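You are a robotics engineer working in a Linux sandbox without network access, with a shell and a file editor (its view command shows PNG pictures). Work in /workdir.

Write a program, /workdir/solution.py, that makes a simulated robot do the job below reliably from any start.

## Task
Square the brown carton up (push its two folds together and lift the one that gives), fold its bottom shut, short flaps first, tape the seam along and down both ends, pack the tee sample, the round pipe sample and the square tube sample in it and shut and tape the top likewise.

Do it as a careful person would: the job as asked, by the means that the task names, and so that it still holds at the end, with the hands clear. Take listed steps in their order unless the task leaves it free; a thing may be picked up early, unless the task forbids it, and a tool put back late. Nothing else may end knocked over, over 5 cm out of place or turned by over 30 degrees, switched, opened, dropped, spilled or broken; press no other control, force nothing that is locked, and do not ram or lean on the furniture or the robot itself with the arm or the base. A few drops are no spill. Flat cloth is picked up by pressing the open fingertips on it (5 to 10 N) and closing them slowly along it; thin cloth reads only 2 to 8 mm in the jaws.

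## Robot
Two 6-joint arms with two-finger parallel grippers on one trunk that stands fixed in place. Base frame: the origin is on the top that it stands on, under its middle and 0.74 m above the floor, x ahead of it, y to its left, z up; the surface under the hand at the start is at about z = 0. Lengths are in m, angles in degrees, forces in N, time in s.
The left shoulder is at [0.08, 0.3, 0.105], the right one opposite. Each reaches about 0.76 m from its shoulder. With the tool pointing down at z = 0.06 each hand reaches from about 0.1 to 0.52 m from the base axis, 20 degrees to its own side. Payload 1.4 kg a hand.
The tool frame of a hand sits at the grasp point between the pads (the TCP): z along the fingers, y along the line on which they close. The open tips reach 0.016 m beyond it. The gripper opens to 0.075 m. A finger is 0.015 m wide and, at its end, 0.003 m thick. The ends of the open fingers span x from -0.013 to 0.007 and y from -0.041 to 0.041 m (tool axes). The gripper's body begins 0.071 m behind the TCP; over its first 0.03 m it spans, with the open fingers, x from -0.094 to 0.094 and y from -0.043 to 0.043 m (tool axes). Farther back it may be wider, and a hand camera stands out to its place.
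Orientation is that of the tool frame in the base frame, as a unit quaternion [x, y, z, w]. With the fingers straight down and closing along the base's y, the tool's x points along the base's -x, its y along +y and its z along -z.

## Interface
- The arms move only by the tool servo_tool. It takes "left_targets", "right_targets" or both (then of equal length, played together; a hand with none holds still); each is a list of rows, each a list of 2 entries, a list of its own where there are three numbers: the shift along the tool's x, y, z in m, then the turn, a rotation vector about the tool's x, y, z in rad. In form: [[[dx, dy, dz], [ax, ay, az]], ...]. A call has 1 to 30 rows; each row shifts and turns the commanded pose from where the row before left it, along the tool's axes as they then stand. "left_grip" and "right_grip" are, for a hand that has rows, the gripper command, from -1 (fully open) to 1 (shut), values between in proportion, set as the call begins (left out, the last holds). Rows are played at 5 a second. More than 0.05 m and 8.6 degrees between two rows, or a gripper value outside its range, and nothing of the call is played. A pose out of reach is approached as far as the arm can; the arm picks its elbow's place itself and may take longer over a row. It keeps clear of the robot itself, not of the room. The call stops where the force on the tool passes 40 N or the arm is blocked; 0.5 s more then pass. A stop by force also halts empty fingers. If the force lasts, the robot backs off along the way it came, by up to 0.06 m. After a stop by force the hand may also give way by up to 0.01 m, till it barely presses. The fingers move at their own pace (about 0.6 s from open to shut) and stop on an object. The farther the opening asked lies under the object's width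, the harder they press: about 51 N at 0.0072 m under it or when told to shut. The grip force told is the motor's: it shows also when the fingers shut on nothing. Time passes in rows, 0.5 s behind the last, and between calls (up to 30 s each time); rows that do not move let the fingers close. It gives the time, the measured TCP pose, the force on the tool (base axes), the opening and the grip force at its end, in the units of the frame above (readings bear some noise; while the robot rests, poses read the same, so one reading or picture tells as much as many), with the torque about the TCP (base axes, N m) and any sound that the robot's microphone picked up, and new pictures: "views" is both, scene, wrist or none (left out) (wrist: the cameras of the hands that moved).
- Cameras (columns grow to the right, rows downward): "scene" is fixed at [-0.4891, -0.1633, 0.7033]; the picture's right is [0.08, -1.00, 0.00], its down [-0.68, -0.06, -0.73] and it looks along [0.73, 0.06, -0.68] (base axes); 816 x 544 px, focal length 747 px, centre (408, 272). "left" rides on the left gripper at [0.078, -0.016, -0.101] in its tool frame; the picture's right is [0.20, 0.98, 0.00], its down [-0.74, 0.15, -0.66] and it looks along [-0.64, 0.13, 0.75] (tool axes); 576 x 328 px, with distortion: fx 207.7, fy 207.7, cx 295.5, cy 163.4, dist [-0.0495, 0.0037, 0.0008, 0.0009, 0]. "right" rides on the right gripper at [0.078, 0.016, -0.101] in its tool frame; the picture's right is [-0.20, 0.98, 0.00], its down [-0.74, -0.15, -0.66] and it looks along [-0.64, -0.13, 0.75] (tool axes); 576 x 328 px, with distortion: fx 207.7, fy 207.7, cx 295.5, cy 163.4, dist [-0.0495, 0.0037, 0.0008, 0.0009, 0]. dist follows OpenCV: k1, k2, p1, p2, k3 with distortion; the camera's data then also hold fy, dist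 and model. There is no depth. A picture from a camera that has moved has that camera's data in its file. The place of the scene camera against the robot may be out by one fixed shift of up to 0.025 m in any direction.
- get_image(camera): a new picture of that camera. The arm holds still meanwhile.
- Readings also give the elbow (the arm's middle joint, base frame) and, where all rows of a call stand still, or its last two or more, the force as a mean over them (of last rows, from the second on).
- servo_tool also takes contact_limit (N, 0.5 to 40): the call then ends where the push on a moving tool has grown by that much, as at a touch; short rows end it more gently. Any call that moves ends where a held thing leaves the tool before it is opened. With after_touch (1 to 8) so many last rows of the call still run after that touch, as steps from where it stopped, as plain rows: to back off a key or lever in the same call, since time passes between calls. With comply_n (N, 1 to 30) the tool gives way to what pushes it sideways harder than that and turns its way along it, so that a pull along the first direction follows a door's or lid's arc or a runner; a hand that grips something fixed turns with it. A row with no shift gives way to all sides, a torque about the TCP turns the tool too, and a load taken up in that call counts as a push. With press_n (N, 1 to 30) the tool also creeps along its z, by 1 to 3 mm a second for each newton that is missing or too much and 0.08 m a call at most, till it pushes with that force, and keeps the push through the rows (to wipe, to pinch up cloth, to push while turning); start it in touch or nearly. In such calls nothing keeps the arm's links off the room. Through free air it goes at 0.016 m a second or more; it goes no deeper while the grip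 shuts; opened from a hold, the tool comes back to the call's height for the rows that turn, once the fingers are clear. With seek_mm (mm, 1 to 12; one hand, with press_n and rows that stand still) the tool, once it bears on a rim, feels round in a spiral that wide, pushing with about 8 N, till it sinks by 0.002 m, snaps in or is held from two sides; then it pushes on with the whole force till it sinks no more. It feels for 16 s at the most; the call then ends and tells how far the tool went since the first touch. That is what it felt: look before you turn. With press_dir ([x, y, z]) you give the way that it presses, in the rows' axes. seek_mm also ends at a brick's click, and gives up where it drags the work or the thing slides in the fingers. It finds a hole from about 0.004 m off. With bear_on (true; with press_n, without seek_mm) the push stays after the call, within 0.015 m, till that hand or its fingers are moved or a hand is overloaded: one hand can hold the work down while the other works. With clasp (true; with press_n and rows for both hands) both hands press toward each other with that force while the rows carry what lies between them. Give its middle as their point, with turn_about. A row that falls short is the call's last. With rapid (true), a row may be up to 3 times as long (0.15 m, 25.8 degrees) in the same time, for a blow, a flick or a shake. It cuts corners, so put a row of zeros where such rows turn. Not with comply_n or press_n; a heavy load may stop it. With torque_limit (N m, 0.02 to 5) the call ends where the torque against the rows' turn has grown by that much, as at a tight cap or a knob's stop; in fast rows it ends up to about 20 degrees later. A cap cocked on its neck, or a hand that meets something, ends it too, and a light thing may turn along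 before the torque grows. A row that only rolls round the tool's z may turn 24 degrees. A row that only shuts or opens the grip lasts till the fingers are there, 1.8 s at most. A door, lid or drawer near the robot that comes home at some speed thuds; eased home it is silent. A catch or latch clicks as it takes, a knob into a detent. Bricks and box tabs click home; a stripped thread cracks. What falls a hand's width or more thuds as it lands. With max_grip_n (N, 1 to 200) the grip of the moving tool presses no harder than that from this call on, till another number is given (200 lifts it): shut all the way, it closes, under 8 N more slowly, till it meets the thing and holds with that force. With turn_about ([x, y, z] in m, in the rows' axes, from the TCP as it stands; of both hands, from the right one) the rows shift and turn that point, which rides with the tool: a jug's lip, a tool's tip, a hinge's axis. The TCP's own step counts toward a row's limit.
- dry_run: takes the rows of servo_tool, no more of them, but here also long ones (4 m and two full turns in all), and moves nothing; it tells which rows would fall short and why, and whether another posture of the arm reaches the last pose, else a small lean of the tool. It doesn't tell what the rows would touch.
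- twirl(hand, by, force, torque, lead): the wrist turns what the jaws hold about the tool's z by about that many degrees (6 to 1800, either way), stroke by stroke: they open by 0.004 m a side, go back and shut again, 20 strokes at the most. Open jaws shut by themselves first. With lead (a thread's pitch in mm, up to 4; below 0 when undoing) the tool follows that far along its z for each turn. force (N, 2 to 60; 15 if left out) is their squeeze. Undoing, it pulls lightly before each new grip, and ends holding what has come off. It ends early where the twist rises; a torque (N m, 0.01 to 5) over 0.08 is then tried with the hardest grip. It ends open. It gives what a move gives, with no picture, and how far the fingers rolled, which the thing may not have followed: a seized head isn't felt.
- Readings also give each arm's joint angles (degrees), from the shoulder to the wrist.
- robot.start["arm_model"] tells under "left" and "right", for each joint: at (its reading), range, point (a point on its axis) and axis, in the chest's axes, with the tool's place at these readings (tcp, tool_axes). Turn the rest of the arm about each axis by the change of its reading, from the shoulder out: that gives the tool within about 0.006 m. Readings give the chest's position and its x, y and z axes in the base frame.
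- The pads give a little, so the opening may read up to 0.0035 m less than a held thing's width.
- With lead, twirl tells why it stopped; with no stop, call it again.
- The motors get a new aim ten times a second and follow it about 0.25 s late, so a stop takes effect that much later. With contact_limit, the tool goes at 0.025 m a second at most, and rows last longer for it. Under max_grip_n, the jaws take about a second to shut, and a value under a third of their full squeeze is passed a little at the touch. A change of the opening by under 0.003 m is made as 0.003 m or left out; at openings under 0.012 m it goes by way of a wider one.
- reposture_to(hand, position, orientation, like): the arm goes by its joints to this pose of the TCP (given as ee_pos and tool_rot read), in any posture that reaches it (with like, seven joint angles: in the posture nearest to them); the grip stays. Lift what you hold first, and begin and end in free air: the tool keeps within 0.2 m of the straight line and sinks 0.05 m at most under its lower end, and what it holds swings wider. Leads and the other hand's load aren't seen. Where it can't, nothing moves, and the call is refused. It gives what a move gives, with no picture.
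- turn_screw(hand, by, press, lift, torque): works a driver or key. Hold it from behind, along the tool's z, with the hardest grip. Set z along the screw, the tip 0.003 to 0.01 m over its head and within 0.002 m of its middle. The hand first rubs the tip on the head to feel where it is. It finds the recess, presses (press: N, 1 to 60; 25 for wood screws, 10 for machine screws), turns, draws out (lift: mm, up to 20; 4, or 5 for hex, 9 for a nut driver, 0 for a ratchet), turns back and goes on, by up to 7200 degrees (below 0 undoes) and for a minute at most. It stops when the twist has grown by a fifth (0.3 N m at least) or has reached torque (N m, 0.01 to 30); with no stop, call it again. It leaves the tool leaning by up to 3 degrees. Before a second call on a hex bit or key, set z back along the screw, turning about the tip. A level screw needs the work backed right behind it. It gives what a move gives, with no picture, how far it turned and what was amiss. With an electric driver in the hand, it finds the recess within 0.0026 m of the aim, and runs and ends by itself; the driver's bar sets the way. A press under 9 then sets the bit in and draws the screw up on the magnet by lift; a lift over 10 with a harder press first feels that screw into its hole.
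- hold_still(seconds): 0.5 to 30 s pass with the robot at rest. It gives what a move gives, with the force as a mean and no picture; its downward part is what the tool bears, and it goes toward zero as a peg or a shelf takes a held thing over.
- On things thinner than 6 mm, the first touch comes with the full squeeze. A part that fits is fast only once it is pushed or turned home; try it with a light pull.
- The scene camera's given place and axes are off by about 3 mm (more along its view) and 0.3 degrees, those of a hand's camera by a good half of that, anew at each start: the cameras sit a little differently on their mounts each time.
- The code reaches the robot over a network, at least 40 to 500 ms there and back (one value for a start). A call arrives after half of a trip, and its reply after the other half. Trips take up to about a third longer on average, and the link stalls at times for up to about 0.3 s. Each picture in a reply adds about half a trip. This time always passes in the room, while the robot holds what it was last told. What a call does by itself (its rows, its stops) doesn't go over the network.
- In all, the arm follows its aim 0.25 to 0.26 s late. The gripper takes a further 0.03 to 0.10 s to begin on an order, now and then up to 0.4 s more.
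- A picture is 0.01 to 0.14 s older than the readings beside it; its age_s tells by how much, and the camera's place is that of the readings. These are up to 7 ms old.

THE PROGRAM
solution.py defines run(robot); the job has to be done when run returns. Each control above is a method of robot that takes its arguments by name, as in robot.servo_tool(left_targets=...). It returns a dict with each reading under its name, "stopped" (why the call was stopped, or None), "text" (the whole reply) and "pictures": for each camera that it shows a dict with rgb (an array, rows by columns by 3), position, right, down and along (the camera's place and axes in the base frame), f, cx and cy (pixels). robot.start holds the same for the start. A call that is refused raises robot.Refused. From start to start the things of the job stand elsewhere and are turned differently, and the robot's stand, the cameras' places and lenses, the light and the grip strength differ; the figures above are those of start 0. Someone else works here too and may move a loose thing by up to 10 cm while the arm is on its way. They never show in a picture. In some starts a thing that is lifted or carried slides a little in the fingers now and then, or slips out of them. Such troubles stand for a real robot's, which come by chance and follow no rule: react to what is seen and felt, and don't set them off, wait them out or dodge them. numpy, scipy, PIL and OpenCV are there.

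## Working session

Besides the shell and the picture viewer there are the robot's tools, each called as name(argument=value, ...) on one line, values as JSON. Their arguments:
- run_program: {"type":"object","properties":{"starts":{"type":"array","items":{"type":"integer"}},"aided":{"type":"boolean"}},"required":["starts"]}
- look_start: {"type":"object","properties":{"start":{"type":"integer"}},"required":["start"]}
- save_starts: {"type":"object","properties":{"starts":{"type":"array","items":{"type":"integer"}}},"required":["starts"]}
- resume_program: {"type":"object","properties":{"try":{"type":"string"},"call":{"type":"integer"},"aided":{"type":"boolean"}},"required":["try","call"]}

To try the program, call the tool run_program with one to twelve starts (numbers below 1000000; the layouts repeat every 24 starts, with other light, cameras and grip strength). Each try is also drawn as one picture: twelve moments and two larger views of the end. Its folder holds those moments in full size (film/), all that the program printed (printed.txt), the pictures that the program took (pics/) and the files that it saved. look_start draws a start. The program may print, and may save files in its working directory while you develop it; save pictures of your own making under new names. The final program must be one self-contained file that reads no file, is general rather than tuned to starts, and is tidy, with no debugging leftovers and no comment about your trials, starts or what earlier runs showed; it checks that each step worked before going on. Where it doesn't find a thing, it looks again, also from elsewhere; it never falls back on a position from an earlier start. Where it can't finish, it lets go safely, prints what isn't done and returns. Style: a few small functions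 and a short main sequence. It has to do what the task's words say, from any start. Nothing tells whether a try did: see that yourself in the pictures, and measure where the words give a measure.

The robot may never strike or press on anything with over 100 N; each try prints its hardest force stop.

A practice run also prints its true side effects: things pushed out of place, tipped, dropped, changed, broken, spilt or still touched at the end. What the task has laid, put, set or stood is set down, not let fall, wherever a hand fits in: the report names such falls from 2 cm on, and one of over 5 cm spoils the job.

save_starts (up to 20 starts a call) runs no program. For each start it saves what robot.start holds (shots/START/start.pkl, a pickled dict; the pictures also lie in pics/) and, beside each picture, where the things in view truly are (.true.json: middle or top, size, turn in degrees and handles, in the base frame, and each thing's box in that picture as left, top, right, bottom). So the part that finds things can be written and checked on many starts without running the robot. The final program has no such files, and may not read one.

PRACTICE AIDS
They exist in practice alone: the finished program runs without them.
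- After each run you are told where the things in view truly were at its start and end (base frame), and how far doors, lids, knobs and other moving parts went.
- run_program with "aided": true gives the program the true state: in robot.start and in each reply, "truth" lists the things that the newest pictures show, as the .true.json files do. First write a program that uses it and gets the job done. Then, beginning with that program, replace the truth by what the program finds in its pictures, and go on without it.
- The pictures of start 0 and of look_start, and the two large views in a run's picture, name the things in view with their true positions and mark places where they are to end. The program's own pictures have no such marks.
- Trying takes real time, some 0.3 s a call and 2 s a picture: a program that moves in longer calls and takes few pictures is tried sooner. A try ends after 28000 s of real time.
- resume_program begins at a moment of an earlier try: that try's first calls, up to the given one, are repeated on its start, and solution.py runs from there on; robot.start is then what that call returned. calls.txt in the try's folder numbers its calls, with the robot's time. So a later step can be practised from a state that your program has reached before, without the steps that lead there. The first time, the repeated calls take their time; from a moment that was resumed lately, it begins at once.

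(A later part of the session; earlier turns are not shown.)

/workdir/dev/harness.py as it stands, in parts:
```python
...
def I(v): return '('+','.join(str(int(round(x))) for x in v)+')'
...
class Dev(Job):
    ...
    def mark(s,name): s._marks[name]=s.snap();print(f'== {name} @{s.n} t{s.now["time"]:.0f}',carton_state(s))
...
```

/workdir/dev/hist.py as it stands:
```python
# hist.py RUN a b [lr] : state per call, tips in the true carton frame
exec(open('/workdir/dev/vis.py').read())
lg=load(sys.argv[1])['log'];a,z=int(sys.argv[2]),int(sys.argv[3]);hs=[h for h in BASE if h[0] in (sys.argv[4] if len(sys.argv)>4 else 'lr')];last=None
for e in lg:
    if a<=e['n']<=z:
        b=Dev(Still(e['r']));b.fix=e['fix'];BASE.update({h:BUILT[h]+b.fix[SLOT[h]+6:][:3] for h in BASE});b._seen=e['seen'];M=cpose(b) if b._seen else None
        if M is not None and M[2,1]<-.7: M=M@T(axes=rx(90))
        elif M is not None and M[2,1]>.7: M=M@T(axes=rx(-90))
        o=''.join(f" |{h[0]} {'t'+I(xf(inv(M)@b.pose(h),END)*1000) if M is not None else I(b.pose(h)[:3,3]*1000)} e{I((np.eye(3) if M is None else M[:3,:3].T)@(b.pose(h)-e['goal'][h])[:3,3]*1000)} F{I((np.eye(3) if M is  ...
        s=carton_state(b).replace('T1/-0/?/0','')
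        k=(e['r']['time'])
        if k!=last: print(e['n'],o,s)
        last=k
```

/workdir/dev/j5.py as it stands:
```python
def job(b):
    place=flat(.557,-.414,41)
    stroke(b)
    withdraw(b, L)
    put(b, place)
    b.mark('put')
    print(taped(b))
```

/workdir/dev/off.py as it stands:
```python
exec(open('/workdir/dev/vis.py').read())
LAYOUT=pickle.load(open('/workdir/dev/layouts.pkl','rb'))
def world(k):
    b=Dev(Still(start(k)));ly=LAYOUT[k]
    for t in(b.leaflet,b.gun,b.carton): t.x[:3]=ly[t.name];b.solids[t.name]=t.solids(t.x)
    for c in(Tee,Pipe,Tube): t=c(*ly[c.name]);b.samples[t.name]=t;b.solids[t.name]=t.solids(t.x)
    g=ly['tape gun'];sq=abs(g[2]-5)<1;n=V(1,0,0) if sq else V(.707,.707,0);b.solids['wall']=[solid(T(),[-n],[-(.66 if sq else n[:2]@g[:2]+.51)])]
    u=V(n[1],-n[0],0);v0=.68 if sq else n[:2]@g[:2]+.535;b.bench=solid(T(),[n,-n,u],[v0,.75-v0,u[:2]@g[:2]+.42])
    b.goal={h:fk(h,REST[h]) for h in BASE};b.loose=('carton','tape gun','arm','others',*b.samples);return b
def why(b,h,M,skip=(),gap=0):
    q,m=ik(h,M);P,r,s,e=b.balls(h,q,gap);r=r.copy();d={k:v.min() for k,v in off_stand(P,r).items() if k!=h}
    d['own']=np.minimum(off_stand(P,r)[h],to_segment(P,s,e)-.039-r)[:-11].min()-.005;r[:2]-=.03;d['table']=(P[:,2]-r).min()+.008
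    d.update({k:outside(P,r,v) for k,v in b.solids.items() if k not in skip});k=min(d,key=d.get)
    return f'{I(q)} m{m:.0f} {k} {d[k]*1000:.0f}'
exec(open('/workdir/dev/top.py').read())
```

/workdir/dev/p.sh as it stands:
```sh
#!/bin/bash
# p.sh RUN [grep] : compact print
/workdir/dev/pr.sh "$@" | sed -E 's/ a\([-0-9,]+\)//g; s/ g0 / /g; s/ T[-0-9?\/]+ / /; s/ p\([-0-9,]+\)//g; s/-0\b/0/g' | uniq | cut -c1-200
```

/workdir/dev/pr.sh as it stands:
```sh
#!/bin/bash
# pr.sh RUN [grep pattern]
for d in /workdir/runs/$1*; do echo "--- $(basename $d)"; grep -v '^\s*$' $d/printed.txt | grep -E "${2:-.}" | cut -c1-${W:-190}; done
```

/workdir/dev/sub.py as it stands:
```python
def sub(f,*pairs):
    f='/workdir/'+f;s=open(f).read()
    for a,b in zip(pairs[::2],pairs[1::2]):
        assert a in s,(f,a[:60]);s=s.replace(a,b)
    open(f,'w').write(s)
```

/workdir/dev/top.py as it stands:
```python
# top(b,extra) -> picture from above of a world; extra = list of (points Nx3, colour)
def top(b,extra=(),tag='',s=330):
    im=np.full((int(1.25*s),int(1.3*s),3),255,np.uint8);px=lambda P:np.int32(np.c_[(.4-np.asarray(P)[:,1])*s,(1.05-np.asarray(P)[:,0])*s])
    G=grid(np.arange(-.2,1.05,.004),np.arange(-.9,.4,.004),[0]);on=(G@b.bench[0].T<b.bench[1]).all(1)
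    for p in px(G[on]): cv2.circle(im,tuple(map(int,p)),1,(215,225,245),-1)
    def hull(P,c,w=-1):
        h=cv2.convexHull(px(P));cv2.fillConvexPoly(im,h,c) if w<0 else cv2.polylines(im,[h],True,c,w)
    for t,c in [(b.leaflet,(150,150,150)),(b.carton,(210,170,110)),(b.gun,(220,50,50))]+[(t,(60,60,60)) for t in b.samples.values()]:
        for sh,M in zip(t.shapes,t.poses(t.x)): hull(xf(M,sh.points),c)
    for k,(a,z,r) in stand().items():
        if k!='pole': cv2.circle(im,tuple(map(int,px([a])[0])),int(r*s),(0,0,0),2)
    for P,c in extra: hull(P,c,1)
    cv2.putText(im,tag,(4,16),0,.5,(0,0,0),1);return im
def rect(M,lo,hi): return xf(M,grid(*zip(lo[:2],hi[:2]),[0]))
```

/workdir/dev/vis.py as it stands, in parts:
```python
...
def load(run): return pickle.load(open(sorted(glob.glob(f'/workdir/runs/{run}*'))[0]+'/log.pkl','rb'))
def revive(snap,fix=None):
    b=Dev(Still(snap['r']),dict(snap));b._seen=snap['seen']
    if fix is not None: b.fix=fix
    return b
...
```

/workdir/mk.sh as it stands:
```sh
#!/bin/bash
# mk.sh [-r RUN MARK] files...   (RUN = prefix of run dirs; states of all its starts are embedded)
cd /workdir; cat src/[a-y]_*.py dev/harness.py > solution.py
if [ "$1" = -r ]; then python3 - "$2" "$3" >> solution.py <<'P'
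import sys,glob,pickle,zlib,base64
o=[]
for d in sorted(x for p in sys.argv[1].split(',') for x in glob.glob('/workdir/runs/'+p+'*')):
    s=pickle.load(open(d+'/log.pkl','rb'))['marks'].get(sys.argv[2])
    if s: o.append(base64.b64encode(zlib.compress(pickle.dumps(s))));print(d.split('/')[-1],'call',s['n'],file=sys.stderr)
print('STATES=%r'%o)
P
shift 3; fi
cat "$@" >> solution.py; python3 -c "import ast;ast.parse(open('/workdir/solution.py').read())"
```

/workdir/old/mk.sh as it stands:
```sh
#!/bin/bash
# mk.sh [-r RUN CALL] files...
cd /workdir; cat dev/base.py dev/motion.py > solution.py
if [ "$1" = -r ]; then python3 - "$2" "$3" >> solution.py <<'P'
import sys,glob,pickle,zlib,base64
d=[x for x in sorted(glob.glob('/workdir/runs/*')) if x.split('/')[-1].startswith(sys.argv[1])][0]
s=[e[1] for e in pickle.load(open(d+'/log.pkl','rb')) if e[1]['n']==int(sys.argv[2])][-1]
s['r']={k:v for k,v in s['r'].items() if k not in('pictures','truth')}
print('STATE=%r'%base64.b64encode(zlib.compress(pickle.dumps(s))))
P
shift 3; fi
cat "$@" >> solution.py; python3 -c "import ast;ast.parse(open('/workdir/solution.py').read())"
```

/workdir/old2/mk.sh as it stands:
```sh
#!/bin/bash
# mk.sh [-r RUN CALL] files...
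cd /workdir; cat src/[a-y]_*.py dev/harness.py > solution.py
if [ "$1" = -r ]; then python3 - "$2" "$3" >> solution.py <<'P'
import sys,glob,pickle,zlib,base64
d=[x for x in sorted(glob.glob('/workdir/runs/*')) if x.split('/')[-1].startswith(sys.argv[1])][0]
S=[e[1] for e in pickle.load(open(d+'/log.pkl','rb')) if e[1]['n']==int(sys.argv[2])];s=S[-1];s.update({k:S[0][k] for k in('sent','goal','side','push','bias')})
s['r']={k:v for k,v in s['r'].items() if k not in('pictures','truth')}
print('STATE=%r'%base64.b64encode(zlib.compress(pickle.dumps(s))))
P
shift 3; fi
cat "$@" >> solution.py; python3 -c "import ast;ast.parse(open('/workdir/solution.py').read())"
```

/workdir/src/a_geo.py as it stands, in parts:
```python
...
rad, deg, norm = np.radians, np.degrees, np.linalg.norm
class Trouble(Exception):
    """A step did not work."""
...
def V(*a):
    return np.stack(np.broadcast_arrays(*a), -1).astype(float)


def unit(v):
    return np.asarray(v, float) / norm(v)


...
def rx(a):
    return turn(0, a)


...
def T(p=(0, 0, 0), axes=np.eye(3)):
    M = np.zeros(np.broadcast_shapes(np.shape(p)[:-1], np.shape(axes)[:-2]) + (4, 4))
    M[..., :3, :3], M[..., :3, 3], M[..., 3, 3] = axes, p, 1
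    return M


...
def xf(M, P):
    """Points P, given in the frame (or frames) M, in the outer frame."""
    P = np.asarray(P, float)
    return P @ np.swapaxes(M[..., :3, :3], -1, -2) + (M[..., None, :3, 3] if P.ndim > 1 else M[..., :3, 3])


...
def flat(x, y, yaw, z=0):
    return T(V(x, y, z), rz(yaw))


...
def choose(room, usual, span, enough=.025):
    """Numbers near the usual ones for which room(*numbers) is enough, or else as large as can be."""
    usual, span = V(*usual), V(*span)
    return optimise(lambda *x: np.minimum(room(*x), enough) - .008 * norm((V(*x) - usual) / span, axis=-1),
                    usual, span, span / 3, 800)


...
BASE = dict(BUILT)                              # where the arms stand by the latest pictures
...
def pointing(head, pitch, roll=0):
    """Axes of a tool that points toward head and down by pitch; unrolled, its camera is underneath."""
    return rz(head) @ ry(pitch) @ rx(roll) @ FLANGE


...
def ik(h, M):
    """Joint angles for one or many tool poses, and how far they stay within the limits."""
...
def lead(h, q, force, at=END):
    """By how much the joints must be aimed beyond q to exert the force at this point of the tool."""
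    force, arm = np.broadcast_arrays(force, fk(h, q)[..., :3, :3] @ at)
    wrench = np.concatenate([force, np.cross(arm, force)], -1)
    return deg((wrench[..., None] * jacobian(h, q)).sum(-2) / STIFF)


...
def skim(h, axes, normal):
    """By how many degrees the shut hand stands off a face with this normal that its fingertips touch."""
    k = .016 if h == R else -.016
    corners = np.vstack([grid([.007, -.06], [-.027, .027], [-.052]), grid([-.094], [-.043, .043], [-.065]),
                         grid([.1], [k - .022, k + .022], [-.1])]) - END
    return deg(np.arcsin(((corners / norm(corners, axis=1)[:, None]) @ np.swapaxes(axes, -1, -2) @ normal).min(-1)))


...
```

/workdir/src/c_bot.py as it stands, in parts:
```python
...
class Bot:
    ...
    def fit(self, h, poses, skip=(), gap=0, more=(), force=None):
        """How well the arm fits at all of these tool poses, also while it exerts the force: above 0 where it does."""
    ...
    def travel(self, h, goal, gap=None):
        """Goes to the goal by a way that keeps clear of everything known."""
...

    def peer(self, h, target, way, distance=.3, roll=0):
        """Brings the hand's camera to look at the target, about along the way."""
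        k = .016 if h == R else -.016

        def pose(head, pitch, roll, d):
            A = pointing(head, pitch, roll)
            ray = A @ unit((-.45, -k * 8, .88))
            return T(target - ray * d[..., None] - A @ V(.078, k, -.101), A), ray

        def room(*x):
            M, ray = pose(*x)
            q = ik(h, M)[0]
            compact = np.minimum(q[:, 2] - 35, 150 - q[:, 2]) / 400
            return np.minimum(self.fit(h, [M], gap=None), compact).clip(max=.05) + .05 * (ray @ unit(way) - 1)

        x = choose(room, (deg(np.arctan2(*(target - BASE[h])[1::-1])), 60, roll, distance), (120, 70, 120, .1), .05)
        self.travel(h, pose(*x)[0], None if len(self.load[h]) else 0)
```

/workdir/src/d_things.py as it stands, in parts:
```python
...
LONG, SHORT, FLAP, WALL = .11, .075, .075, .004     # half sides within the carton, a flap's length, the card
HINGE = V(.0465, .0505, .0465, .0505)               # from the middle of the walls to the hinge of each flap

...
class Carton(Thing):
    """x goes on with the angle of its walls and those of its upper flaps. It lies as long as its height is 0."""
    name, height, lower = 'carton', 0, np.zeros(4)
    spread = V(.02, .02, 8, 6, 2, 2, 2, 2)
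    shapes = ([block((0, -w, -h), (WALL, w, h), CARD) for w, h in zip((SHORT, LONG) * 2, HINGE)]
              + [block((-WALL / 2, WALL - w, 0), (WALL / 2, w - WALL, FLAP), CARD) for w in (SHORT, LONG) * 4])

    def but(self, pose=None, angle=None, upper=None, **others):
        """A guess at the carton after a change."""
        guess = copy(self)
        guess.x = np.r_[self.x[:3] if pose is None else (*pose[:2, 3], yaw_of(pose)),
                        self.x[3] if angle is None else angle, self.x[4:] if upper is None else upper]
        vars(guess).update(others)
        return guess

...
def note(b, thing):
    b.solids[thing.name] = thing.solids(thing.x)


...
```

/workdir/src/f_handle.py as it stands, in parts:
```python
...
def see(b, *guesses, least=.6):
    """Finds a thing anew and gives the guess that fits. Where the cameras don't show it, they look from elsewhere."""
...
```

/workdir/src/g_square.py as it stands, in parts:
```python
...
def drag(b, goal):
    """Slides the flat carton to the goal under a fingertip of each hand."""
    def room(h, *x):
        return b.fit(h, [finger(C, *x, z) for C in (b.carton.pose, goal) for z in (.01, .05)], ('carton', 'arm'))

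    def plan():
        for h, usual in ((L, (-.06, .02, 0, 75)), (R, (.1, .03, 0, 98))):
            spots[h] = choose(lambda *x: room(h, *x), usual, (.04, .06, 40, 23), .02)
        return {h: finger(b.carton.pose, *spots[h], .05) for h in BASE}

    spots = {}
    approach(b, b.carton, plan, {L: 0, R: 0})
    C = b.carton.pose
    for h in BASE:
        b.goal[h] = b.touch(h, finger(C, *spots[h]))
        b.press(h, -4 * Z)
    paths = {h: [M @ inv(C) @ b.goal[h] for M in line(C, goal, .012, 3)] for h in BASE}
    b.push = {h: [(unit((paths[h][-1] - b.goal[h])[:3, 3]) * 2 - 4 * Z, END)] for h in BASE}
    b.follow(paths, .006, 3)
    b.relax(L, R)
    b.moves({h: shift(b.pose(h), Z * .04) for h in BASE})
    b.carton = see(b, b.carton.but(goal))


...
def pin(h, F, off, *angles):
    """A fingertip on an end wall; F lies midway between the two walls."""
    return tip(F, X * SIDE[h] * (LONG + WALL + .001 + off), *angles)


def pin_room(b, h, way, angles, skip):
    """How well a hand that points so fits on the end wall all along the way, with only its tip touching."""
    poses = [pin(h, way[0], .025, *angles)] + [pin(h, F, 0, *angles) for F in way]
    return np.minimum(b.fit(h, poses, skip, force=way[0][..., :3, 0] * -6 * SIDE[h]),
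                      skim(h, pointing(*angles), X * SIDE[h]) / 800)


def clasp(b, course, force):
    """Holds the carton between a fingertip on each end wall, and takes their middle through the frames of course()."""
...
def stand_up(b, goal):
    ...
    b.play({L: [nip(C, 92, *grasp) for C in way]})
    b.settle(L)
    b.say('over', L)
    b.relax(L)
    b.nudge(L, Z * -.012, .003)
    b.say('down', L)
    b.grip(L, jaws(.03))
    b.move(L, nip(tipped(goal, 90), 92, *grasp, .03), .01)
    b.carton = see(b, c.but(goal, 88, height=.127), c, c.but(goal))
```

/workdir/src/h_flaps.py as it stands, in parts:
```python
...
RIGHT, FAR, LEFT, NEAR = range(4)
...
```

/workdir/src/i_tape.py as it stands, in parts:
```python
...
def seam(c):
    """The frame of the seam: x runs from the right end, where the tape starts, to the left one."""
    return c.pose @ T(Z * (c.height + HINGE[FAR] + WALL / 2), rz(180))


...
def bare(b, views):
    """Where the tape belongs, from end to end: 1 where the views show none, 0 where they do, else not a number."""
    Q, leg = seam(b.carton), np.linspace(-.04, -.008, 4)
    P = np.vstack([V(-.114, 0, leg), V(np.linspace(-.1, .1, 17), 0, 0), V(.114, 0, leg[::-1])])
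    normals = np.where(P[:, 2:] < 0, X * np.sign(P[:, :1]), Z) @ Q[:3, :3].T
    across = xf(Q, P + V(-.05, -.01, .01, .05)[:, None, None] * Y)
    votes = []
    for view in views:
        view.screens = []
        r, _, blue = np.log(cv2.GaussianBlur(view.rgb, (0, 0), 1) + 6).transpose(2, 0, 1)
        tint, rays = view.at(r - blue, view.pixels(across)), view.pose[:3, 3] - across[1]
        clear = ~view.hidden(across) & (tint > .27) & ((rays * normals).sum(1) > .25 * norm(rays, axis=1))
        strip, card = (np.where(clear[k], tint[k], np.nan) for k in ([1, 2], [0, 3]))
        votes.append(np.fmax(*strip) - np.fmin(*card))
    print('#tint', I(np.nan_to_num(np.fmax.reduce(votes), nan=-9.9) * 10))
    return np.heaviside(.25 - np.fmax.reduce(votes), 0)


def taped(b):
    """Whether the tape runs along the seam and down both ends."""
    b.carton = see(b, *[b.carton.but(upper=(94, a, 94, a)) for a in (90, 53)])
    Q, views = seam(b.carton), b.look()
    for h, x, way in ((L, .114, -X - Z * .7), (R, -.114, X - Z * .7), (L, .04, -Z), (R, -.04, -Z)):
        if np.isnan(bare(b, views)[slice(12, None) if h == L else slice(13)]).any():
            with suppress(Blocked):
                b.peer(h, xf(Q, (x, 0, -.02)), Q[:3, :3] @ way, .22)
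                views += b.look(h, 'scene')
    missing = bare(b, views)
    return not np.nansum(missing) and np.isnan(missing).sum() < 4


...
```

View /workdir/viz/a.png

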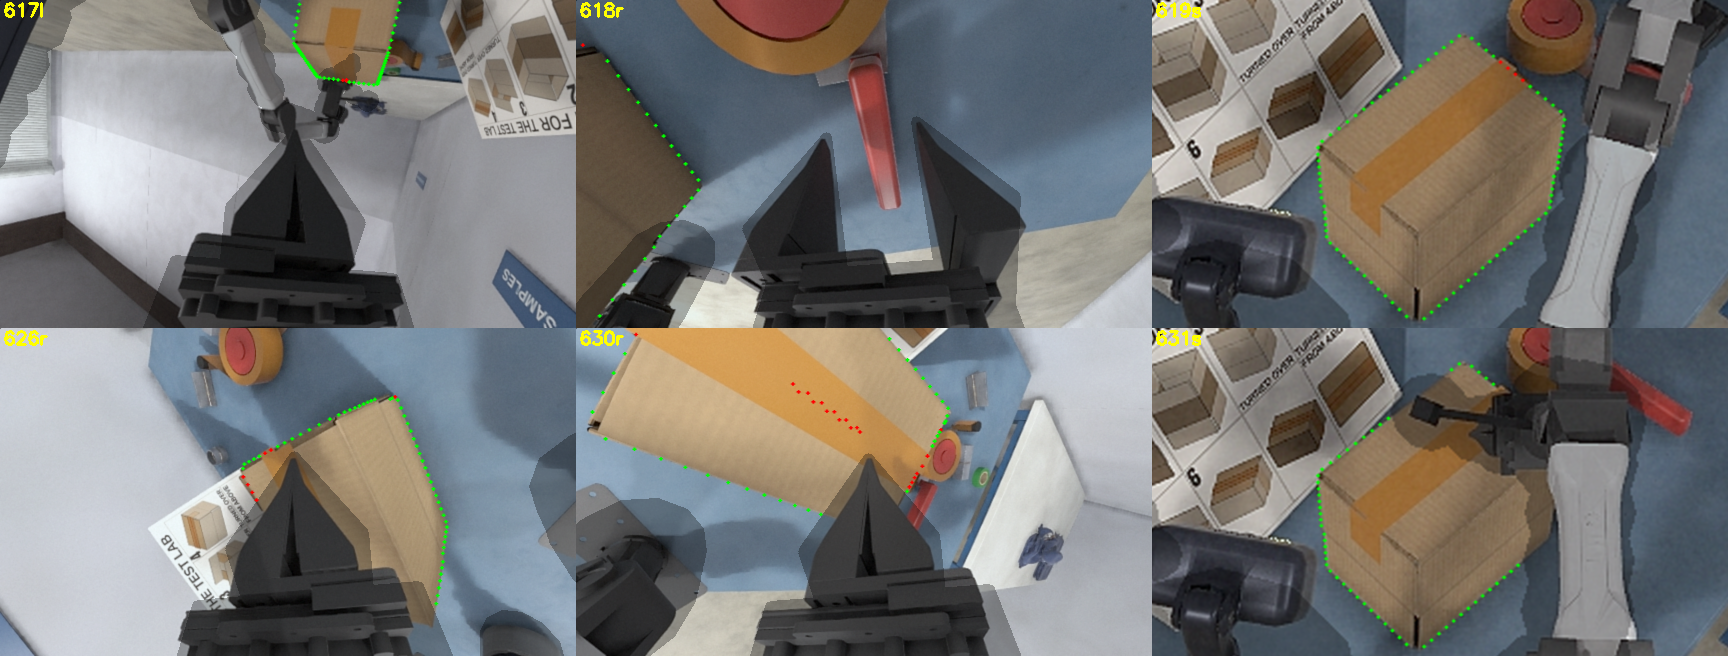

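```bash
cd /workdir && cat src/e_survey.py && python3 - <<'E'
exec(open('dev/sub.py').read())
s=open('src/c_bot.py').read()
a=s.index('    def peer(self')
s=s[:a]+'''    def peer(self, h, target, way, distance=.3, roll=0):
        """Brings the hand's camera to look at the target, about along the way."""
        k = .016 if h == R else -.016

        def pose(head, pitch, roll, d, aside):
            A = pointing(head, pitch, roll)
            ray = (A @ rx(aside)) @ unit((-.45, -k * 8, .88))
            return T(target - ray * d[..., None] - A @ V(.078, k, -.101), A), ray

        def room(*x):
            M, ray = pose(*x)
            q = ik(h, M)[0]
            compact = np.minimum(q[:, 2] - 35, 150 - q[:, 2]) / 400
            return np.minimum(self.fit(h, [M], gap=None), compact).clip(max=.04) + .07 * (ray @ unit(way) - 1)

        head = deg(np.arctan2(*(target - BASE[h])[1::-1]))
        x = choose(room, (head, 60, roll, distance, 0), (120, 70, 120, .08, 32), .04)
        self.travel(h, pose(*x)[0], None if len(self.load[h]) else 0)
'''
open('src/c_bot.py','w').write(s)
E
./mk.sh dev/j5.py; cat > dev/t1.py <<'E'
exec(open('/workdir/dev/off.py').read())
lg=load('082');b=revive(lg['marks']['put']);
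for H in(.127,.053):
  b.carton.x[:3]=(.322,-.213,-52);b.carton.height=H;note(b,b.carton);Q=seam(b.carton)
  for h, x, way in ((L, .114, -X - Z * .7), (R, -.114, X - Z * .7), (L, .04, -Z), (R, -.04, -Z)):
    t=xf(Q,(x,0,-.02))
    def tr(h,M,g):
        cam=xf(M,(.078,.016 if h==R else -.016,-.101));ray=unit(t-cam);print(H,h,x,'off',round(deg(np.arccos(ray@Q[:3,:3]@unit(way)))),'d',round(norm(t-cam),2),why(b,h,M))
    b.travel=tr;b.peer(h,t,Q[:3,:3]@way,.22)
E
python3 dev/t1.py
```

```text
# ---------------------------------------------------------------- getting to know the bench

CELLS = grid(np.arange(-.2, 1, .005), np.arange(-1, .6, .005), [0]).reshape(-1, 240, 3)


class Job(Bot):
    """The robot together with what it knows of the things."""

    def __init__(self, robot):
        super().__init__(robot)
        self.leaflet, self.gun = Leaflet(.45, -.05, -60), Gun(.35, -.4, 0)
        self.carton, self.samples = Carton(.2, -.1, -70, 2, 0, 0, 0, 0), {}
        self.first, self.held = self.joints(L), None     # held: a thing and its pose in the right hand
        self.bare = np.zeros(CELLS.shape[:2], bool)      # the cells that were seen as bare bench


def glance(b, h, target, slant=.6, distance=.3, roll=0):
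    """A picture of the target, from above and from the arm's own side."""
    b.peer(h, target, unit((target - BASE[h]) * (1, 1, 0)) * slant - Z, distance, roll)
    return b.look(h)


def chart(b, views):
    """Notes where the bench is bare, and takes its far edge behind the leaflet for a wall."""
    b.align(views)
    b.bare = np.any([(v.at(v.colour, v.pixels(CELLS)) == BENCH) & ~v.hidden(CELLS) for v in views], 0)
    broad = cv2.morphologyEx(np.uint8(b.bare), cv2.MORPH_OPEN, np.ones((9, 9))) > 0
    if broad.sum() > 400:
        normals = rz(b.leaflet.x[2] + np.arange(-25, 26))[:, :, 1]
        far = np.percentile(CELLS[broad] @ normals.T, 99.8, axis=0)
        i = np.argmin(far - normals @ b.leaflet.pose[:3, 3])
        P, r, _, _ = b.balls(L, b.first)
        hull = ConvexHull(CELLS[broad, :2]).equations
        b.bench = solid(T(), np.c_[hull[:, :2], 0 * hull[:, 2]], -hull[:, 2])
        b.solids['wall'] = [solid(T(), [-normals[i]], [-max(far[i] - .03, (P @ normals[i] + r).max() + .002)])]


def covered(view, things):
    """The pixels in which these things stand."""
    image = np.zeros(view.colour.shape, np.uint8)
    for thing in things:
        for shape, M in zip(thing.shapes, thing.poses(thing.x)):
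            corners = cv2.convexHull(np.int32(view.pixels(xf(M, shape.points))))
            cv2.polylines(cv2.fillConvexPoly(image, corners, 1), [corners], True, 1, 7)
    return image > 0


def small_things(b, views):
    """Places where something as large as a sample stands on the open bench and belongs to nothing known."""
    P = CELLS + Z * .018
    seen = np.array([~v.hidden(P) & ~v.at(covered(v, (b.leaflet, b.gun, b.carton)), v.pixels(P), True) for v in views])
    full = seen & [v.at(v.colour, v.pixels(P)) != BENCH for v in views]
    known = outside(CELLS[..., None, :] + Z * .002, .008, b.obstacles(['clutter', 'others', 'wall'])) < 0
    known |= np.min(list(off_stand(CELLS, .05).values()), 0) < 0
    ring = np.float32(abs(norm(grid(*[np.arange(-14, 15)] * 2), axis=1) - 12.5) < 2).reshape(29, 29)
    rough = cv2.filter2D(np.float32(~b.bare & ~known), -1, ring / ring.sum())
    score = cv2.blur(np.float32(full.sum(0) / (seen.sum(0) + .5) * ~known), (7, 7)) - 2 * rough
    score[known | (norm(CELLS - BASE[R], axis=-1) > .9) | (cv2.blur(np.float32(b.bare), (9, 9)) > .95)] = 0
    places = []
    while score.max() > .3 and len(places) < 8:
        places.append(CELLS.reshape(-1, 3)[score.argmax()])
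        score[norm(CELLS - places[-1], axis=-1) < .065] = 0
    return places


def identify(b, p, views):
    """Notes the thing at p as the sample that it looks like, if any."""
    kinds = [kind(*p[:2], 0) for kind in (Tee, Pipe, Tube)]
    for kind in kinds:
        kind.share, kind.x, _, _ = seek(b, kind, views, (.04, .04, 90), .006)
    sample = max(kinds, key=lambda kind: kind.share)
    if sample.share > max(.5, getattr(b.samples.get(sample.name), 'share', 0)):
        b.samples[sample.name] = sample
        note(b, sample)


def find_samples(b, views):
    """Looks closely at each small thing on the bench, till the three samples are known."""
    tried = []
    for spot in ((.6, -.25), (.45, -.55), (.65, -.45), (.35, -.15), (.25, -.6)):
        with suppress(Blocked):
            views = views + glance(b, R, V(*spot, 0), .5)
        chart(b, views)
        for p in small_things(b, views):
            if len(b.samples) < 3 and all(norm(p - q) > .03 for q in tried):
                tried.append(p)
                with suppress(Blocked):
                    identify(b, p, glance(b, R, p, .5, .22) + views[-1:])
        if len(b.samples) == 3:
            break
    b.solids['others'] = [box(T(p), (-.03, -.03, 0), (.03, .03, .03)) for p in small_things(b, views)
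                          if outside(p[None] + Z * .002, .05, b.obstacles(['clutter'])) > 0]


def survey(b):
    """Finds the things, and from their pictures learns how far the robot's readings are off."""
    views = [b.view(*item) for item in b.robot.start['pictures'].items()]
    find(b, [b.leaflet], views, (.3, .45, 90), .03)
    chart(b, views)
    b.solids.update(clutter=[solid(T(), [Z], [.06])], leaflet=Thing.solids(b.leaflet, b.leaflet.x))
    for h in BASE:
        b.travel(h, fk(h, np.r_[b.joints(h)[0], -22, 88, 75, 0, 0]))
    b.solids['clutter'] += [(N, d + .015) for N, d in b.leaflet.solids(b.leaflet.x)]
    views += glance(b, L, V(.2, 0, 0)) + glance(b, R, V(.3, -.25, 0), .2) + b.look('scene')
    find(b, [b.carton], views, (.3, .35, 90), .1)
    find(b, [b.leaflet], views, (.1, .1, 20), .03)
    middle = xf(b.carton.pose, X * .075)
    for slant, roll in ((.8, -70), (.5, 70)):
        views += glance(b, L, middle, slant, .3, roll) + glance(b, R, middle + X * .08, slant - .3, .3, roll)
    views += glance(b, R, V(.4, -.5, 0))
    find(b, [b.carton], views[6:], (.3, .35, 90), .04)
    find(b, [b.gun], views, (.35, .4, 180))
    find(b, [b.leaflet], views[3:], (.1, .1, 20))
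    find_samples(b, views)
    del b.solids['clutter']
    missing = {kind.name for kind in (Carton, Gun, Tee, Pipe, Tube)} - set(b.solids)
    if missing:
        raise Trouble('not found: ' + ', '.join(sorted(missing)))
0.127 left 0.114 off 3 d 0.22 (-70,13,68,68,-4,-9) m20 carton 66
0.127 right -0.114 off 32 d 0.18 (-2,-2,85,69,-15,-96) m19 carton 68
0.127 left 0.04 off 10 d 0.2 (-51,34,52,49,25,-96) m22 carton 49
0.127 right -0.04 off 11 d 0.21 (-11,-20,102,66,-19,92) m22 carton 71
0.053 left 0.114 off 3 d 0.22 (-70,10,88,52,-2,-5) m36 carton 69
0.053 right -0.114 off 19 d 0.18 (-5,11,87,69,-20,-98) m19 carton 58
0.053 left 0.04 off 10 d 0.2 (-52,39,57,50,25,-88) m30 carton 50
0.053 right -0.04 off 12 d 0.22 (-9,-22,119,54,-17,91) m27 carton 77
```

```bash
cd /workdir && cat dev/p31* | cut -c1-260; ls runs | grep -E "^06[1-4]"; head -50 runs/062*/printed.txt | cut -c1-220 | grep -v '^ *$'
```

```text
def job(b):
    H=.177;b.relax(L,R)
    b.look('scene');S=stand(b,flat(.321,-.192,-38));standing(b,S,H,[]);G=flat(.305,-.205,-50);yp,zp=-.045,.1
    def body(a,c):
        """carton frame rolled by a with its middle c beyond the station"""
        return G@T((0,c,.079*abs(np.sin(rad(a)))+.09*abs(np.cos(rad(a)))),rx(-a))@T((0,0,-.09))
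    A=np.arange(0,181,5);arc=lambda a,s:.12*np.sin(rad(a-s))
    c=np.zeros(len(A))
    for i,a in enumerate(A):
        c[i]=np.interp(a,(0,40),(0,-.04)) if a<=40 else -.04+arc(a,41)-arc(40,41) if a<=90 else np.interp(a,(90,105),(-.03,-.045)) if a<=105 else -.045+arc(a,139)-arc(105,139) if a<=145 else np.interp(a,(145,180),(.035,0))
    keep=dict(b.solids);b.solids['carton']=box(G,(-.114,-.14,0),(.114,.14,.24))
    As=choose(b,R,[(xf(body(a,k),(.135,yp,zp)),-G[:3,0],['arm']) for a,k in list(zip(A,c))[::6]],range(30,100,6),range(12,70,6),range(-180,180,15),gap=0);b.solids=keep
    both=lambda h,C,d=0:T(xf(C,(-.114-d,yp,zp))+SAG[L],pointing(yaw_of(C),22,0))@TIP if h==L else T(xf(C,(.116+d,yp,zp))+SAG[R],As)@TIP
    b.travel(L,both(L,S,.03),grip=1);b.travel(R,both(R,S,.03));b.settle(L);b.settle(R);b.play({h:line(b.goal[h],both(h,S),.01) for h in BASE})
    def go(Cs,tag,F=7,**kw):
        u=Cs[-1][:3,0];b.push={L:[(u*F,END)],R:[(-u*F,END)]};b.play({h:[both(h,k) for k in Cs] for h in BASE},**kw)
        M=None if 'MOCK' in globals() else cpose(b)
        if M is not None: print(b.n,tag,carton_state(b)[-32:],'tips',*[I(xf(inv(M)@b.pose(h),END)*1000) for h in BASE],I(b.force(L)),I(b.force(R)))
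    go([S]*2,'clasp');go(line(S,G,.008,2),'slide')
    for i in range(1,len(A),3):
        P=[body(A[i-1],c[i-1])]
        for j in range(i,i+3): P+=line(P[-1],body(A[j],c[j]),.008,3)
        go(P[1:],str(A[i+2]),views='scene' if i%9==4 else 'none')
    b.relax(L,R);E=body(180,0);b.play({h:[b.goal[h]]*2+line(b.goal[h],both(h,E,.025),.008) for h in BASE},views='scene');b.say('out')
061_start12
062_start12
064_start0
064_start12
064_start13
064_start34
right choose (72,54,-180) 0.01 71 (-35,13,107,72,-34,70)
364 clasp 0/1/? C(322,-193,127)(-38,0,-90) tips (-118,20,-42) (117,31,-45) (-6,15,-1) (10,-8,0)
365 slide /1/? C(298,-205,128)(-46,-1,-90) tips (-115,32,-31) (119,33,-46) (-6,-3,0) (10,-8,0)
366 15 /1/? C(291,-206,143)(-48,-7,-94) tips (-114,17,-40) (120,34,-45) (-1,5,-7) (6,-4,-4)
367 30 /1/? C(303,-212,149)(-49,0,-123) tips (-116,31,-45) (120,36,-45) (-1,5,-6) (6,-3,-3)
368 45 /0/1/? C(276,-239,97)(-51,0,136) tips (-116,55,-37) (120,43,-36) (-4,-5,2) (1,-4,-3)
369 60 1/1/? C(303,-211,93)(-54,-2,131) tips (-115,59,-31) (119,46,-40) (-4,-4,2) (-2,-3,-3)
370 75 1/1/0 C(318,-194,83)(-55,-3,112) tips (-114,57,-27) (117,46,-39) (-2,-2,3) (-2,-3,-2)
371 90 /1/1/0 C(332,-180,67)(-53,-3,97) tips (-114,55,-28) (116,47,-37) (-2,-3,0) (1,-7,2)
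372 105 1/1/0 C(276,-228,78)(-52,-1,111) tips (-115,57,-31) (119,46,-36) (-3,10,-5) (6,-5,-4)
373 120 1/1/0 C(307,-206,84)(-52,-3,113) tips (-115,57,-34) (117,46,-38) (-4,-2,1) (-3,-3,-3)
374 135 1/1/0 C(333,-183,81)(-53,-4,110) tips (-114,56,-32) (116,47,-39) (-2,-4,1) (-4,-4,-2)
375 150 1/1/0 C(347,-169,73)(-53,-2,105) tips (-114,56,-28) (116,48,-38) (-2,3,4) (5,-4,3)
376 165 1/1/1/0 C(331,-178,59)(-54,0,95) tips (-114,54,-19) (116,48,-36) (-2,5,4) (6,-5,2)
377 180 1/3/1/0 C(327,-190,52)(-54,0,90) tips (-113,53,-6) (117,37,-33) (-5,8,8) (8,-5,5)
#378 out t675 W87.5 B90/90/90/90 T1/2/1/0 C(324,-188,53)(-54,0,90)
END call 378
```

```bash
cd /workdir && python3 - <<'E'
exec(open('dev/sub.py').read())
sub('src/i_tape.py','''np.heaviside(.25 - np.fmax''','''np.heaviside(.38 - np.fmax''','''    return not np.nansum(missing) and np.isnan(missing).sum() < 4''','''    return not np.nansum(missing) and np.isnan(missing).sum() <= 8 and b.carton.x[4 + NEAR] > 80''','''        break
    raise''','''    raise''')
sub('src/d_things.py','''HINGE = V(.0465''','''LYING, BOTTOM_UP, UPRIGHT = 0, .127, .053           # the height of the middle of the walls
SHUT = V(94, 90, 94, 90)
HINGE = V(.0465''','''name, height, lower = 'carton', 0, np.zeros(4)''','''name, height, lower = 'carton', LYING, np.zeros(4)''')
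sub('src/g_square.py','height=.127','height=BOTTOM_UP')
s=open('src/g_square.py').read()
s+='''

def turn_upright(b):
    """Lifts the carton by two points off its middle, so that it swings round, and sets it down on its taped bottom."""
    def course():
        if b.carton.height == LYING:
            first, *way = (-.033, .07), (0, .128), (0, .128), (0, .1), (.009, .083)
        else:
            first, *way = (-.037, .098), (0, .162), (0, .162), (-.035, .15), (.05, .124), (.037, .078)
        return [b.carton.pose @ T((0, *first))] + [b.station @ T((0, *p)) for p in way]

    for _ in range(4):
        if b.carton.height != UPRIGHT:
            clasp(b, course, 7)
            c = b.carton.but(b.station)
            turned = [c.but(angle=90, upper=np.zeros(4), lower=SHUT, height=h) for h in (UPRIGHT, LYING)]
            b.carton = see(b, *turned, c)
    if b.carton.height != UPRIGHT:
        raise Trouble('the carton is not upright')
'''
open('src/g_square.py','w').write(s)
E
cat > dev/j6.py <<'E'
def job(b):
    b.station=flat(.31,-.2,-50)
    print(taped(b))
    turn_upright(b);b.mark('upright')
E
./mk.sh -r 082_start12 end dev/j6.py; python3 dev/mock.py 12 v
```

```text
START 12 7s
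  True
  #pins {'left': ('(0,20,0)', 0.024), 'right': ('(116,34,21)', -0.001)}
  #639 pin |l p(215,-135,105) e(0,0,0) a(0,0,0) F(2,0,2) g0 |r p(360,-339,108) e(0,0,0) a(0,0,0) F(1,3,3) g0 
  #640 pin |l p(227,-101,169) e(0,0,0) a(0,0,0) F(2,0,2) g0 |r p(380,-300,172) e(0,0,0) a(0,0,0) F(1,3,3) g0 
  #641 pin |l p(227,-101,169) e(0,0,0) a(0,0,0) F(2,0,2) g0 |r p(380,-300,172) e(0,0,0) a(0,0,0) F(1,3,3) g0 
  #642 pin |l p(200,-123,157) e(0,0,0) a(0,0,0) F(2,0,2) g0 |r p(353,-322,160) e(0,0,0) a(0,0,0) F(1,3,3) g0 
  #643 pin |l p(265,-69,131) e(0,0,0) a(0,0,0) F(2,0,2) g0 |r p(418,-268,134) e(0,0,0) a(0,0,0) F(1,3,3) g0 
  #644 pin |l p(255,-77,85) e(0,0,0) a(0,0,0) F(2,0,2) g0 |r p(408,-276,88) e(0,0,0) a(0,0,0) F(1,3,3) g0 
  == upright @646 t972 
  == end @646 t972 082_start12 call 631
```

```bash
cd /workdir && cat > dev/t1.py <<'E'
exec(open('/workdir/dev/off.py').read())
lg=load('082');b=revive(lg['marks']['end']);
for st in((.31,-.2,-50),(.325,-.21,-53),(.32,-.19,-55),(.31,-.18,-60)):
  S=flat(*st);way=[b.carton.pose@T((0,-.037,.098))]+[S@T((0,*p)) for p in((0,.162),(-.035,.15),(.05,.124),(.037,.078))]
  for usual,span in(((135,25,0),(45,40,180)),((130,45,0),(45,40,180))):
    a=choose(lambda *x: pin_room(b,R,way,x,('carton','arm')),usual,span,.02);print(st,I(a),round(float(pin_room(b,R,way,a,('carton','arm'))),3),'skim',round(skim(R,pointing(*a),X)))
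    if st[0]==.31 and st[1]==-.2:
      for F in way: print('   ',why(b,R,pin(R,F,0,*a),('carton',)),I(lead(R,ik(R,pin(R,F,0,*a))[0],F[:3,0]*-6)))
E
python3 dev/t1.py
```

```text
(0.31, -0.2, -50) (116,34,21) -0.001 skim -1
    (-31,8,108,72,-56,-79) m16 tape gun 77 (1,0,1,7,-1,1)
    (-23,5,97,77,-56,-67) m11 tape gun 123 (1,0,1,6,-2,1)
    (-29,5,100,84,-56,-78) m4 tape gun 111 (1,0,1,7,-1,1)
    (-15,8,103,57,-55,-53) m31 tape gun 88 (1,0,1,6,-3,1)
    (-17,9,112,49,-56,-56) m32 tape gun 75 (1,0,1,6,-3,1)
(0.31, -0.2, -50) (118,36,24) -0.001 skim -1
    (-30,9,106,73,-53,-76) m15 tape gun 76 (1,0,1,7,-1,1)
    (-22,6,94,79,-54,-65) m9 tape gun 124 (1,0,1,7,-2,1)
    (-28,5,98,84,-53,-75) m4 tape gun 112 (1,0,1,7,-1,1)
    (-14,9,100,60,-53,-52) m28 tape gun 91 (1,0,1,6,-3,1)
    (-16,10,109,52,-53,-55) m35 tape gun 76 (1,0,1,6,-3,1)
(0.325, -0.21, -53) (118,33,22) 0.001 skim 1
(0.325, -0.21, -53) (119,36,23) 0.001 skim 0
(0.32, -0.19, -55) (124,32,179) 0.008 skim 6
(0.32, -0.19, -55) (124,39,29) 0.003 skim 2
(0.31, -0.18, -60) (125,34,-168) 0.008 skim 6
(0.31, -0.18, -60) (129,42,-163) 0.008 skim 6
```

```bash
cd /workdir && python3 - <<'E'
exec(open('dev/sub.py').read())
sub('src/g_square.py','def turn_upright(b):','def turn_upright(b, goal):','[b.station @ T((0, *p)) for p in way]','[goal @ T((0, *p)) for p in way]','b.carton.but(b.station)','b.carton.but(goal)')
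sub('dev/j6.py','turn_upright(b)','turn_upright(b,b.station@flat(-.012,.01,-8))')
E
./mk.sh -r 082_start12 end dev/j6.py; python3 dev/mock.py 12 v | grep -v "pin |"
```

```text
START 12 5s
  True
  #pins {'left': ('(0,20,0)', 0.024), 'right': ('(126,35,-176)', 0.008)}
  == upright @647 t977 
  == end @647 t977 082_start12 call 631
```

resume_program(try="082_start12", call=631, aided=true)

```text
start 12: the program ran to its end; ended at 991 s after 32 calls; force stops 0; side effects: none; picture: runs/083_start12/film.png
truly, at the start (base frame, m): tee sample middle [0.763, -0.298, 0.018], turned 95.0 degrees; brown carton inside top [0.145, -0.155, 0.079], turned -72.0 degrees; round pipe sample middle [0.749, -0.124, 0.019], turned 77.0 degrees; square tube sample middle [0.68, -0.454, 0.015], turned -110.0 degrees; brown carton back top flap middle [0.318, -0.257, 0.011], turned to 0.0 degrees (shut 90.0, open 0.0); brown carton back wall middle [0.233, -0.284, 0.011], turned to 178.0 degrees (shut 90.0, open 0.0); red tape gun middle [0.471, -0.48, 0.029], turned 50.0 degrees; leaflet middle [0.466, 0.017, 0.133], turned -43.0 degrees; brown carton front top flap middle [0.273, -0.114, 0.002], turned to 0.0 degrees (shut 90.0, open 0.0); brown carton back bottom flap middle [0.149, -0.311, 0.011], turned to 0.0 degrees (shut 90.0, open 0.0); brown carton left top flap middle [0.258, -0.082, 0.008], turned to 0.0 degrees (shut 90.0, open 0.0); brown carton left wall middle [0.177, -0.108, 0.008], turned to 2.0 degrees (shut 90.0, open 0.0); brown carton front bottom flap middle [0.103, -0.168, 0.002], turned to 0.0 degrees (shut 90.0, open 0.0); brown carton left bottom flap middle [0.096, -0.133, 0.008], turned to 0.0 degrees (shut 90.0, open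 0.0)
truly, at the end (base frame, m): brown carton middle [0.379, -0.142, 0.052], turned -61.0 degrees; tee sample middle [0.763, -0.298, 0.018], turned 95.0 degrees; round pipe sample middle [0.749, -0.124, 0.019], turned 77.0 degrees; square tube sample middle [0.68, -0.454, 0.015], turned -110.0 degrees; brown carton right wall middle [0.367, -0.279, 0.052], turned to 87.5 degrees (shut 90.0, open 0.0); brown carton left wall middle [0.26, -0.083, 0.052], turned to 87.5 degrees (shut 90.0, open 0.0); brown carton right top flap middle [0.367, -0.279, 0.137], turned to -0.0 degrees (shut 90.0, open 0.0); brown carton left top flap middle [0.26, -0.083, 0.137], turned to 0.8 degrees (shut 90.0, open 0.0); brown carton right bottom flap middle [0.348, -0.247, 0.007], turned to 92.2 degrees (shut 90.0, open 0.0); brown carton left bottom flap middle [0.279, -0.116, 0.007], turned to 92.5 degrees (shut 90.0, open 0.0); brown carton front top flap middle [0.379, -0.142, 0.141], turned to 0.7 degrees (shut 90.0, open 0.0); brown carton front bottom flap middle [0.346, -0.16, 0.002], turned to 90.3 degrees (shut 90.0, open 0.0); brown carton back bottom flap middle [0.281, -0.202, 0.002], turned to 90.3 degrees (shut 90.0, open 0.0); brown carton back wall middle [0.248, -0.221, 0.052], turned to 92.5 degrees (shut 90.0, open 0.0); brown carton back top flap middle [0.248, -0.22, 0.141], turned to 1.0 degrees (shut 90.0, open 0.0); red tape gun middle [0.553, -0.416, 0.029], turned 41.0 degrees
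truly, parts that move: brown carton back top flap turns from 90 (shut) to 0 (open) degrees: 0 at the start, 0 to 1 on the way, 1 at the end; brown carton back wall turns from 90 (shut) to 0 (open) degrees: 178 at the start, 92.5 to 178 on the way, 92.5 at the end; brown carton front top flap turns from 90 (shut) to 0 (open) degrees: 0 at the start, 0 to 0.8 on the way, 0.7 at the end; brown carton back bottom flap turns from 90 (shut) to 0 (open) degrees: 0 at the start, 0 to 90.5 on the way, 90.3 at the end; brown carton left top flap turns from 90 (shut) to 0 (open) degrees: 0 at the start, 0 to 0.8 on the way, 0.8 at the end; brown carton left wall turns from 90 (shut) to 0 (open) degrees: 2 at the start, 2 to 87.5 on the way, 87.5 at the end; brown carton front bottom flap turns from 90 (shut) to 0 (open) degrees: 0 at the start, 0 to 90.5 on the way, 90.3 at the end; brown carton left bottom flap turns from 90 (shut) to 0 (open) degrees: 0 at the start, 0 to 95.3 on the way, 92.5 at the end
```

```bash
cd /workdir && dev/p.sh 083;  python3 dev/hist.py 083 640 680 | cut -c1-200
```

```text
--- 083_start12
#634 find carton 3v 0.84 (324,-213,-52,93,94,89,94,90) err (3,0)(0,0)
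#tint (-99,-99,-99,-99,6,6,6,6,6,6,7,7,7,7,7,8,7,7,7,7,7,8,7,7,7)
#tint (6,6,6,6,6,6,8,8,9,9,8,8,8,7,7,8,7,7,7,7,7,8,7,7,7)
True
#pins {'left': ('(0,20,0)', 0.024), 'right': ('(124,32,-172)', 0.008)}
#647 find carton 3v 0.84 (323,-214,-52,92,94,89,94,88)  err (2,0)(0,0)
#653 pin |l e(3,1,2) F(-6,11,-1) |r e(-1,0,-2) F(5,-9,-2) W87.5 B95/95/90/90 C(321,-217,127)(-50,0,-90)
#654 pin |l e(2,-1,-5) F(-4,2,-4) |r e(-3,0,-1) F(5,-12,0) W87.5 B93/94/90/90 C(341,-169,134)(-57,-2,-162)
#655 pin |l e(1,-1,-6) F(-4,2,-4) |r e(-3,0,-1) F(6,-12,0) W87.5 B93/93/90/90 C(324,-184,109)(-61,-4,152)
#656 pin |l e(-1,-1,-1) F(-2,6,3) |r e(-3,0,3) F(6,-3,2) W87.5 B93/93/90/90 C(287,-205,101)(-60,-4,144)
#657 pin |l e(2,-1,0) F(-4,4,4) |r e(-4,0,2) F(0,-5,1) W87.5 B93/92/90/90 C(338,-171,83)(-60,-1,116)
#658 pin |l e(3,-1,1) F(-1,6,5) |r e(-1,0,4) F(4,-3,3) W87.5 B93/92/90/90 C(316,-183,54)(-62,-1,90)
#663 find carton 3v 0.83 (315,-182,-61,87,0,0,-1,-1) err (1,-1)(0,0)
== upright @663 t990 W87.5 B92/92/90/90 C(313,-181,52)(-61,0,90)
== end @663 t990 W87.5 B92/92/90/90 C(313,-181,52)(-61,0,90)
640  |l t(-334,25,195) e(-3,-1,-5) F(1,1,2) g0 |r t(144,48,81) e(0,-4,1) F(-4,-5,-7) g0 W87.5 B95/95/90/90 T1/-0/1/? C(321,-213,127)(-52,0,-90)
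642  |l t(-142,-33,-32) e(-3,1,-3) F(1,0,4) g0 |r t(144,48,82) e(0,-3,2) F(-3,-4,-6) g0 W87.5 B95/95/90/90 T1/-0/1/? C(321,-213,127)(-52,0,-90)
643  |l t(-141,-34,-30) e(-2,0,-2) F(1,1,3) g0 |r t(171,-31,5) e(27,5,36) F(-1,1,1) g0 W87.5 B95/95/90/90 T1/-0/1/? C(321,-213,127)(-52,0,-90)
644  |l t(-141,-34,-30) e(-3,0,-2) F(1,1,4) g0 |r t(139,-38,-27) e(-2,-3,1) F(-1,2,3) g0 W87.5 B95/95/90/90 T1/-0/1/? C(321,-213,127)(-52,0,-90)
648  |l t(-131,-33,-27) e(-2,2,2) F(-7,2,0) g0 |r t(128,-39,-32) e(-2,-3,-4) F(8,-1,-1) g0 W87.5 B95/95/90/90 T1/-0/1/1 C(321,-213,127)(-52,0,-90)
649  |l t(-131,-37,-30) e(-2,-1,-1) F(-5,5,-2) g0 |r t(132,-37,-29) e(1,-1,0) F(1,-2,-4) g0 W87.5 B95/95/90/90 T1/-0/1/1 C(321,-213,127)(-52,0,-90)
650  |l t(-129,-35,-29) e(0,1,0) F(-7,3,0) g0 |r t(132,-37,-28) e(1,-1,0) F(1,-1,-4) g0 W87.5 B95/95/90/90 T1/-0/1/1 C(321,-213,127)(-52,0,-90)
651  |l t(-129,-37,-28) e(0,-1,0) F(-6,5,-2) g0 |r t(132,-37,-28) e(1,0,0) F(0,-2,-3) g0 W87.5 B95/95/90/90 T1/-0/1/1 C(321,-213,127)(-52,0,-90)
652  |l t(-117,-34,-29) e(-1,1,0) F(-8,3,0) g0 |r t(114,-38,-28) e(0,-1,0) F(7,-3,-2) g0 W87.5 B95/95/90/90 T1/-0/1/1 C(323,-215,127)(-51,0,-90)
653  |l t(-116,-27,-26) e(2,3,2) F(-12,3,-1) g0 |r t(112,-38,-30) e(-1,-1,-2) F(10,-2,-2) g0 W87.5 B95/95/90/90 T1/-0/1/1 C(321,-217,127)(-50,0,-90)
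654  |l t(-116,22,-36) e(1,0,6) F(-4,3,3) g0 |r t(111,31,-33) e(-1,3,0) F(13,2,0) g0 W87.5 B93/94/90/90 T1/-0/1/1 C(341,-169,134)(-57,-2,-162)
655  |l t(-117,41,-41) e(1,-4,5) F(-4,0,4) g0 |r t(110,29,-34) e(-1,2,2) F(13,1,1) g0 W87.5 B93/93/90/90 T1/-0/1/1 C(324,-184,109)(-61,-4,152)
656  |l t(-117,41,-38) e(0,0,1) F(-6,1,-4) g0 |r t(111,29,-34) e(-2,3,-1) F(6,-2,-3) g0 W87.5 B93/93/90/90 T1/-0/1/1 C(287,-205,101)(-60,-4,144)
657  |l t(-116,34,32) e(2,2,0) F(-6,0,5) g0 |r t(110,36,28) e(-2,-2,3) F(4,-2,2) g0 W87.5 B93/92/90/90 T1/-0/1/1 C(338,-171,83)(-60,-1,116)
658  |l t(-116,25,27) e(2,2,1) F(-5,2,5) g0 |r t(111,37,26) e(-1,-1,4) F(5,2,3) g0 W87.5 B93/92/90/90 T1/-0/1/1 C(316,-183,54)(-62,-1,90)
659  |l t(-118,26,23) e(-2,1,-3) F(2,2,4) g0 |r t(115,36,26) e(1,-3,0) F(-1,1,4) g0 W87.5 B92/92/90/90 T1/-0/1/1 C(314,-181,52)(-61,0,90)
660  |l t(-142,24,21) e(-1,0,-4) F(7,2,-1) g0 |r t(139,38,28) e(0,-3,2) F(-8,1,-1) g0 W87.5 B92/92/90/90 T1/-0/1/1 C(313,-181,52)(-61,0,90)
```

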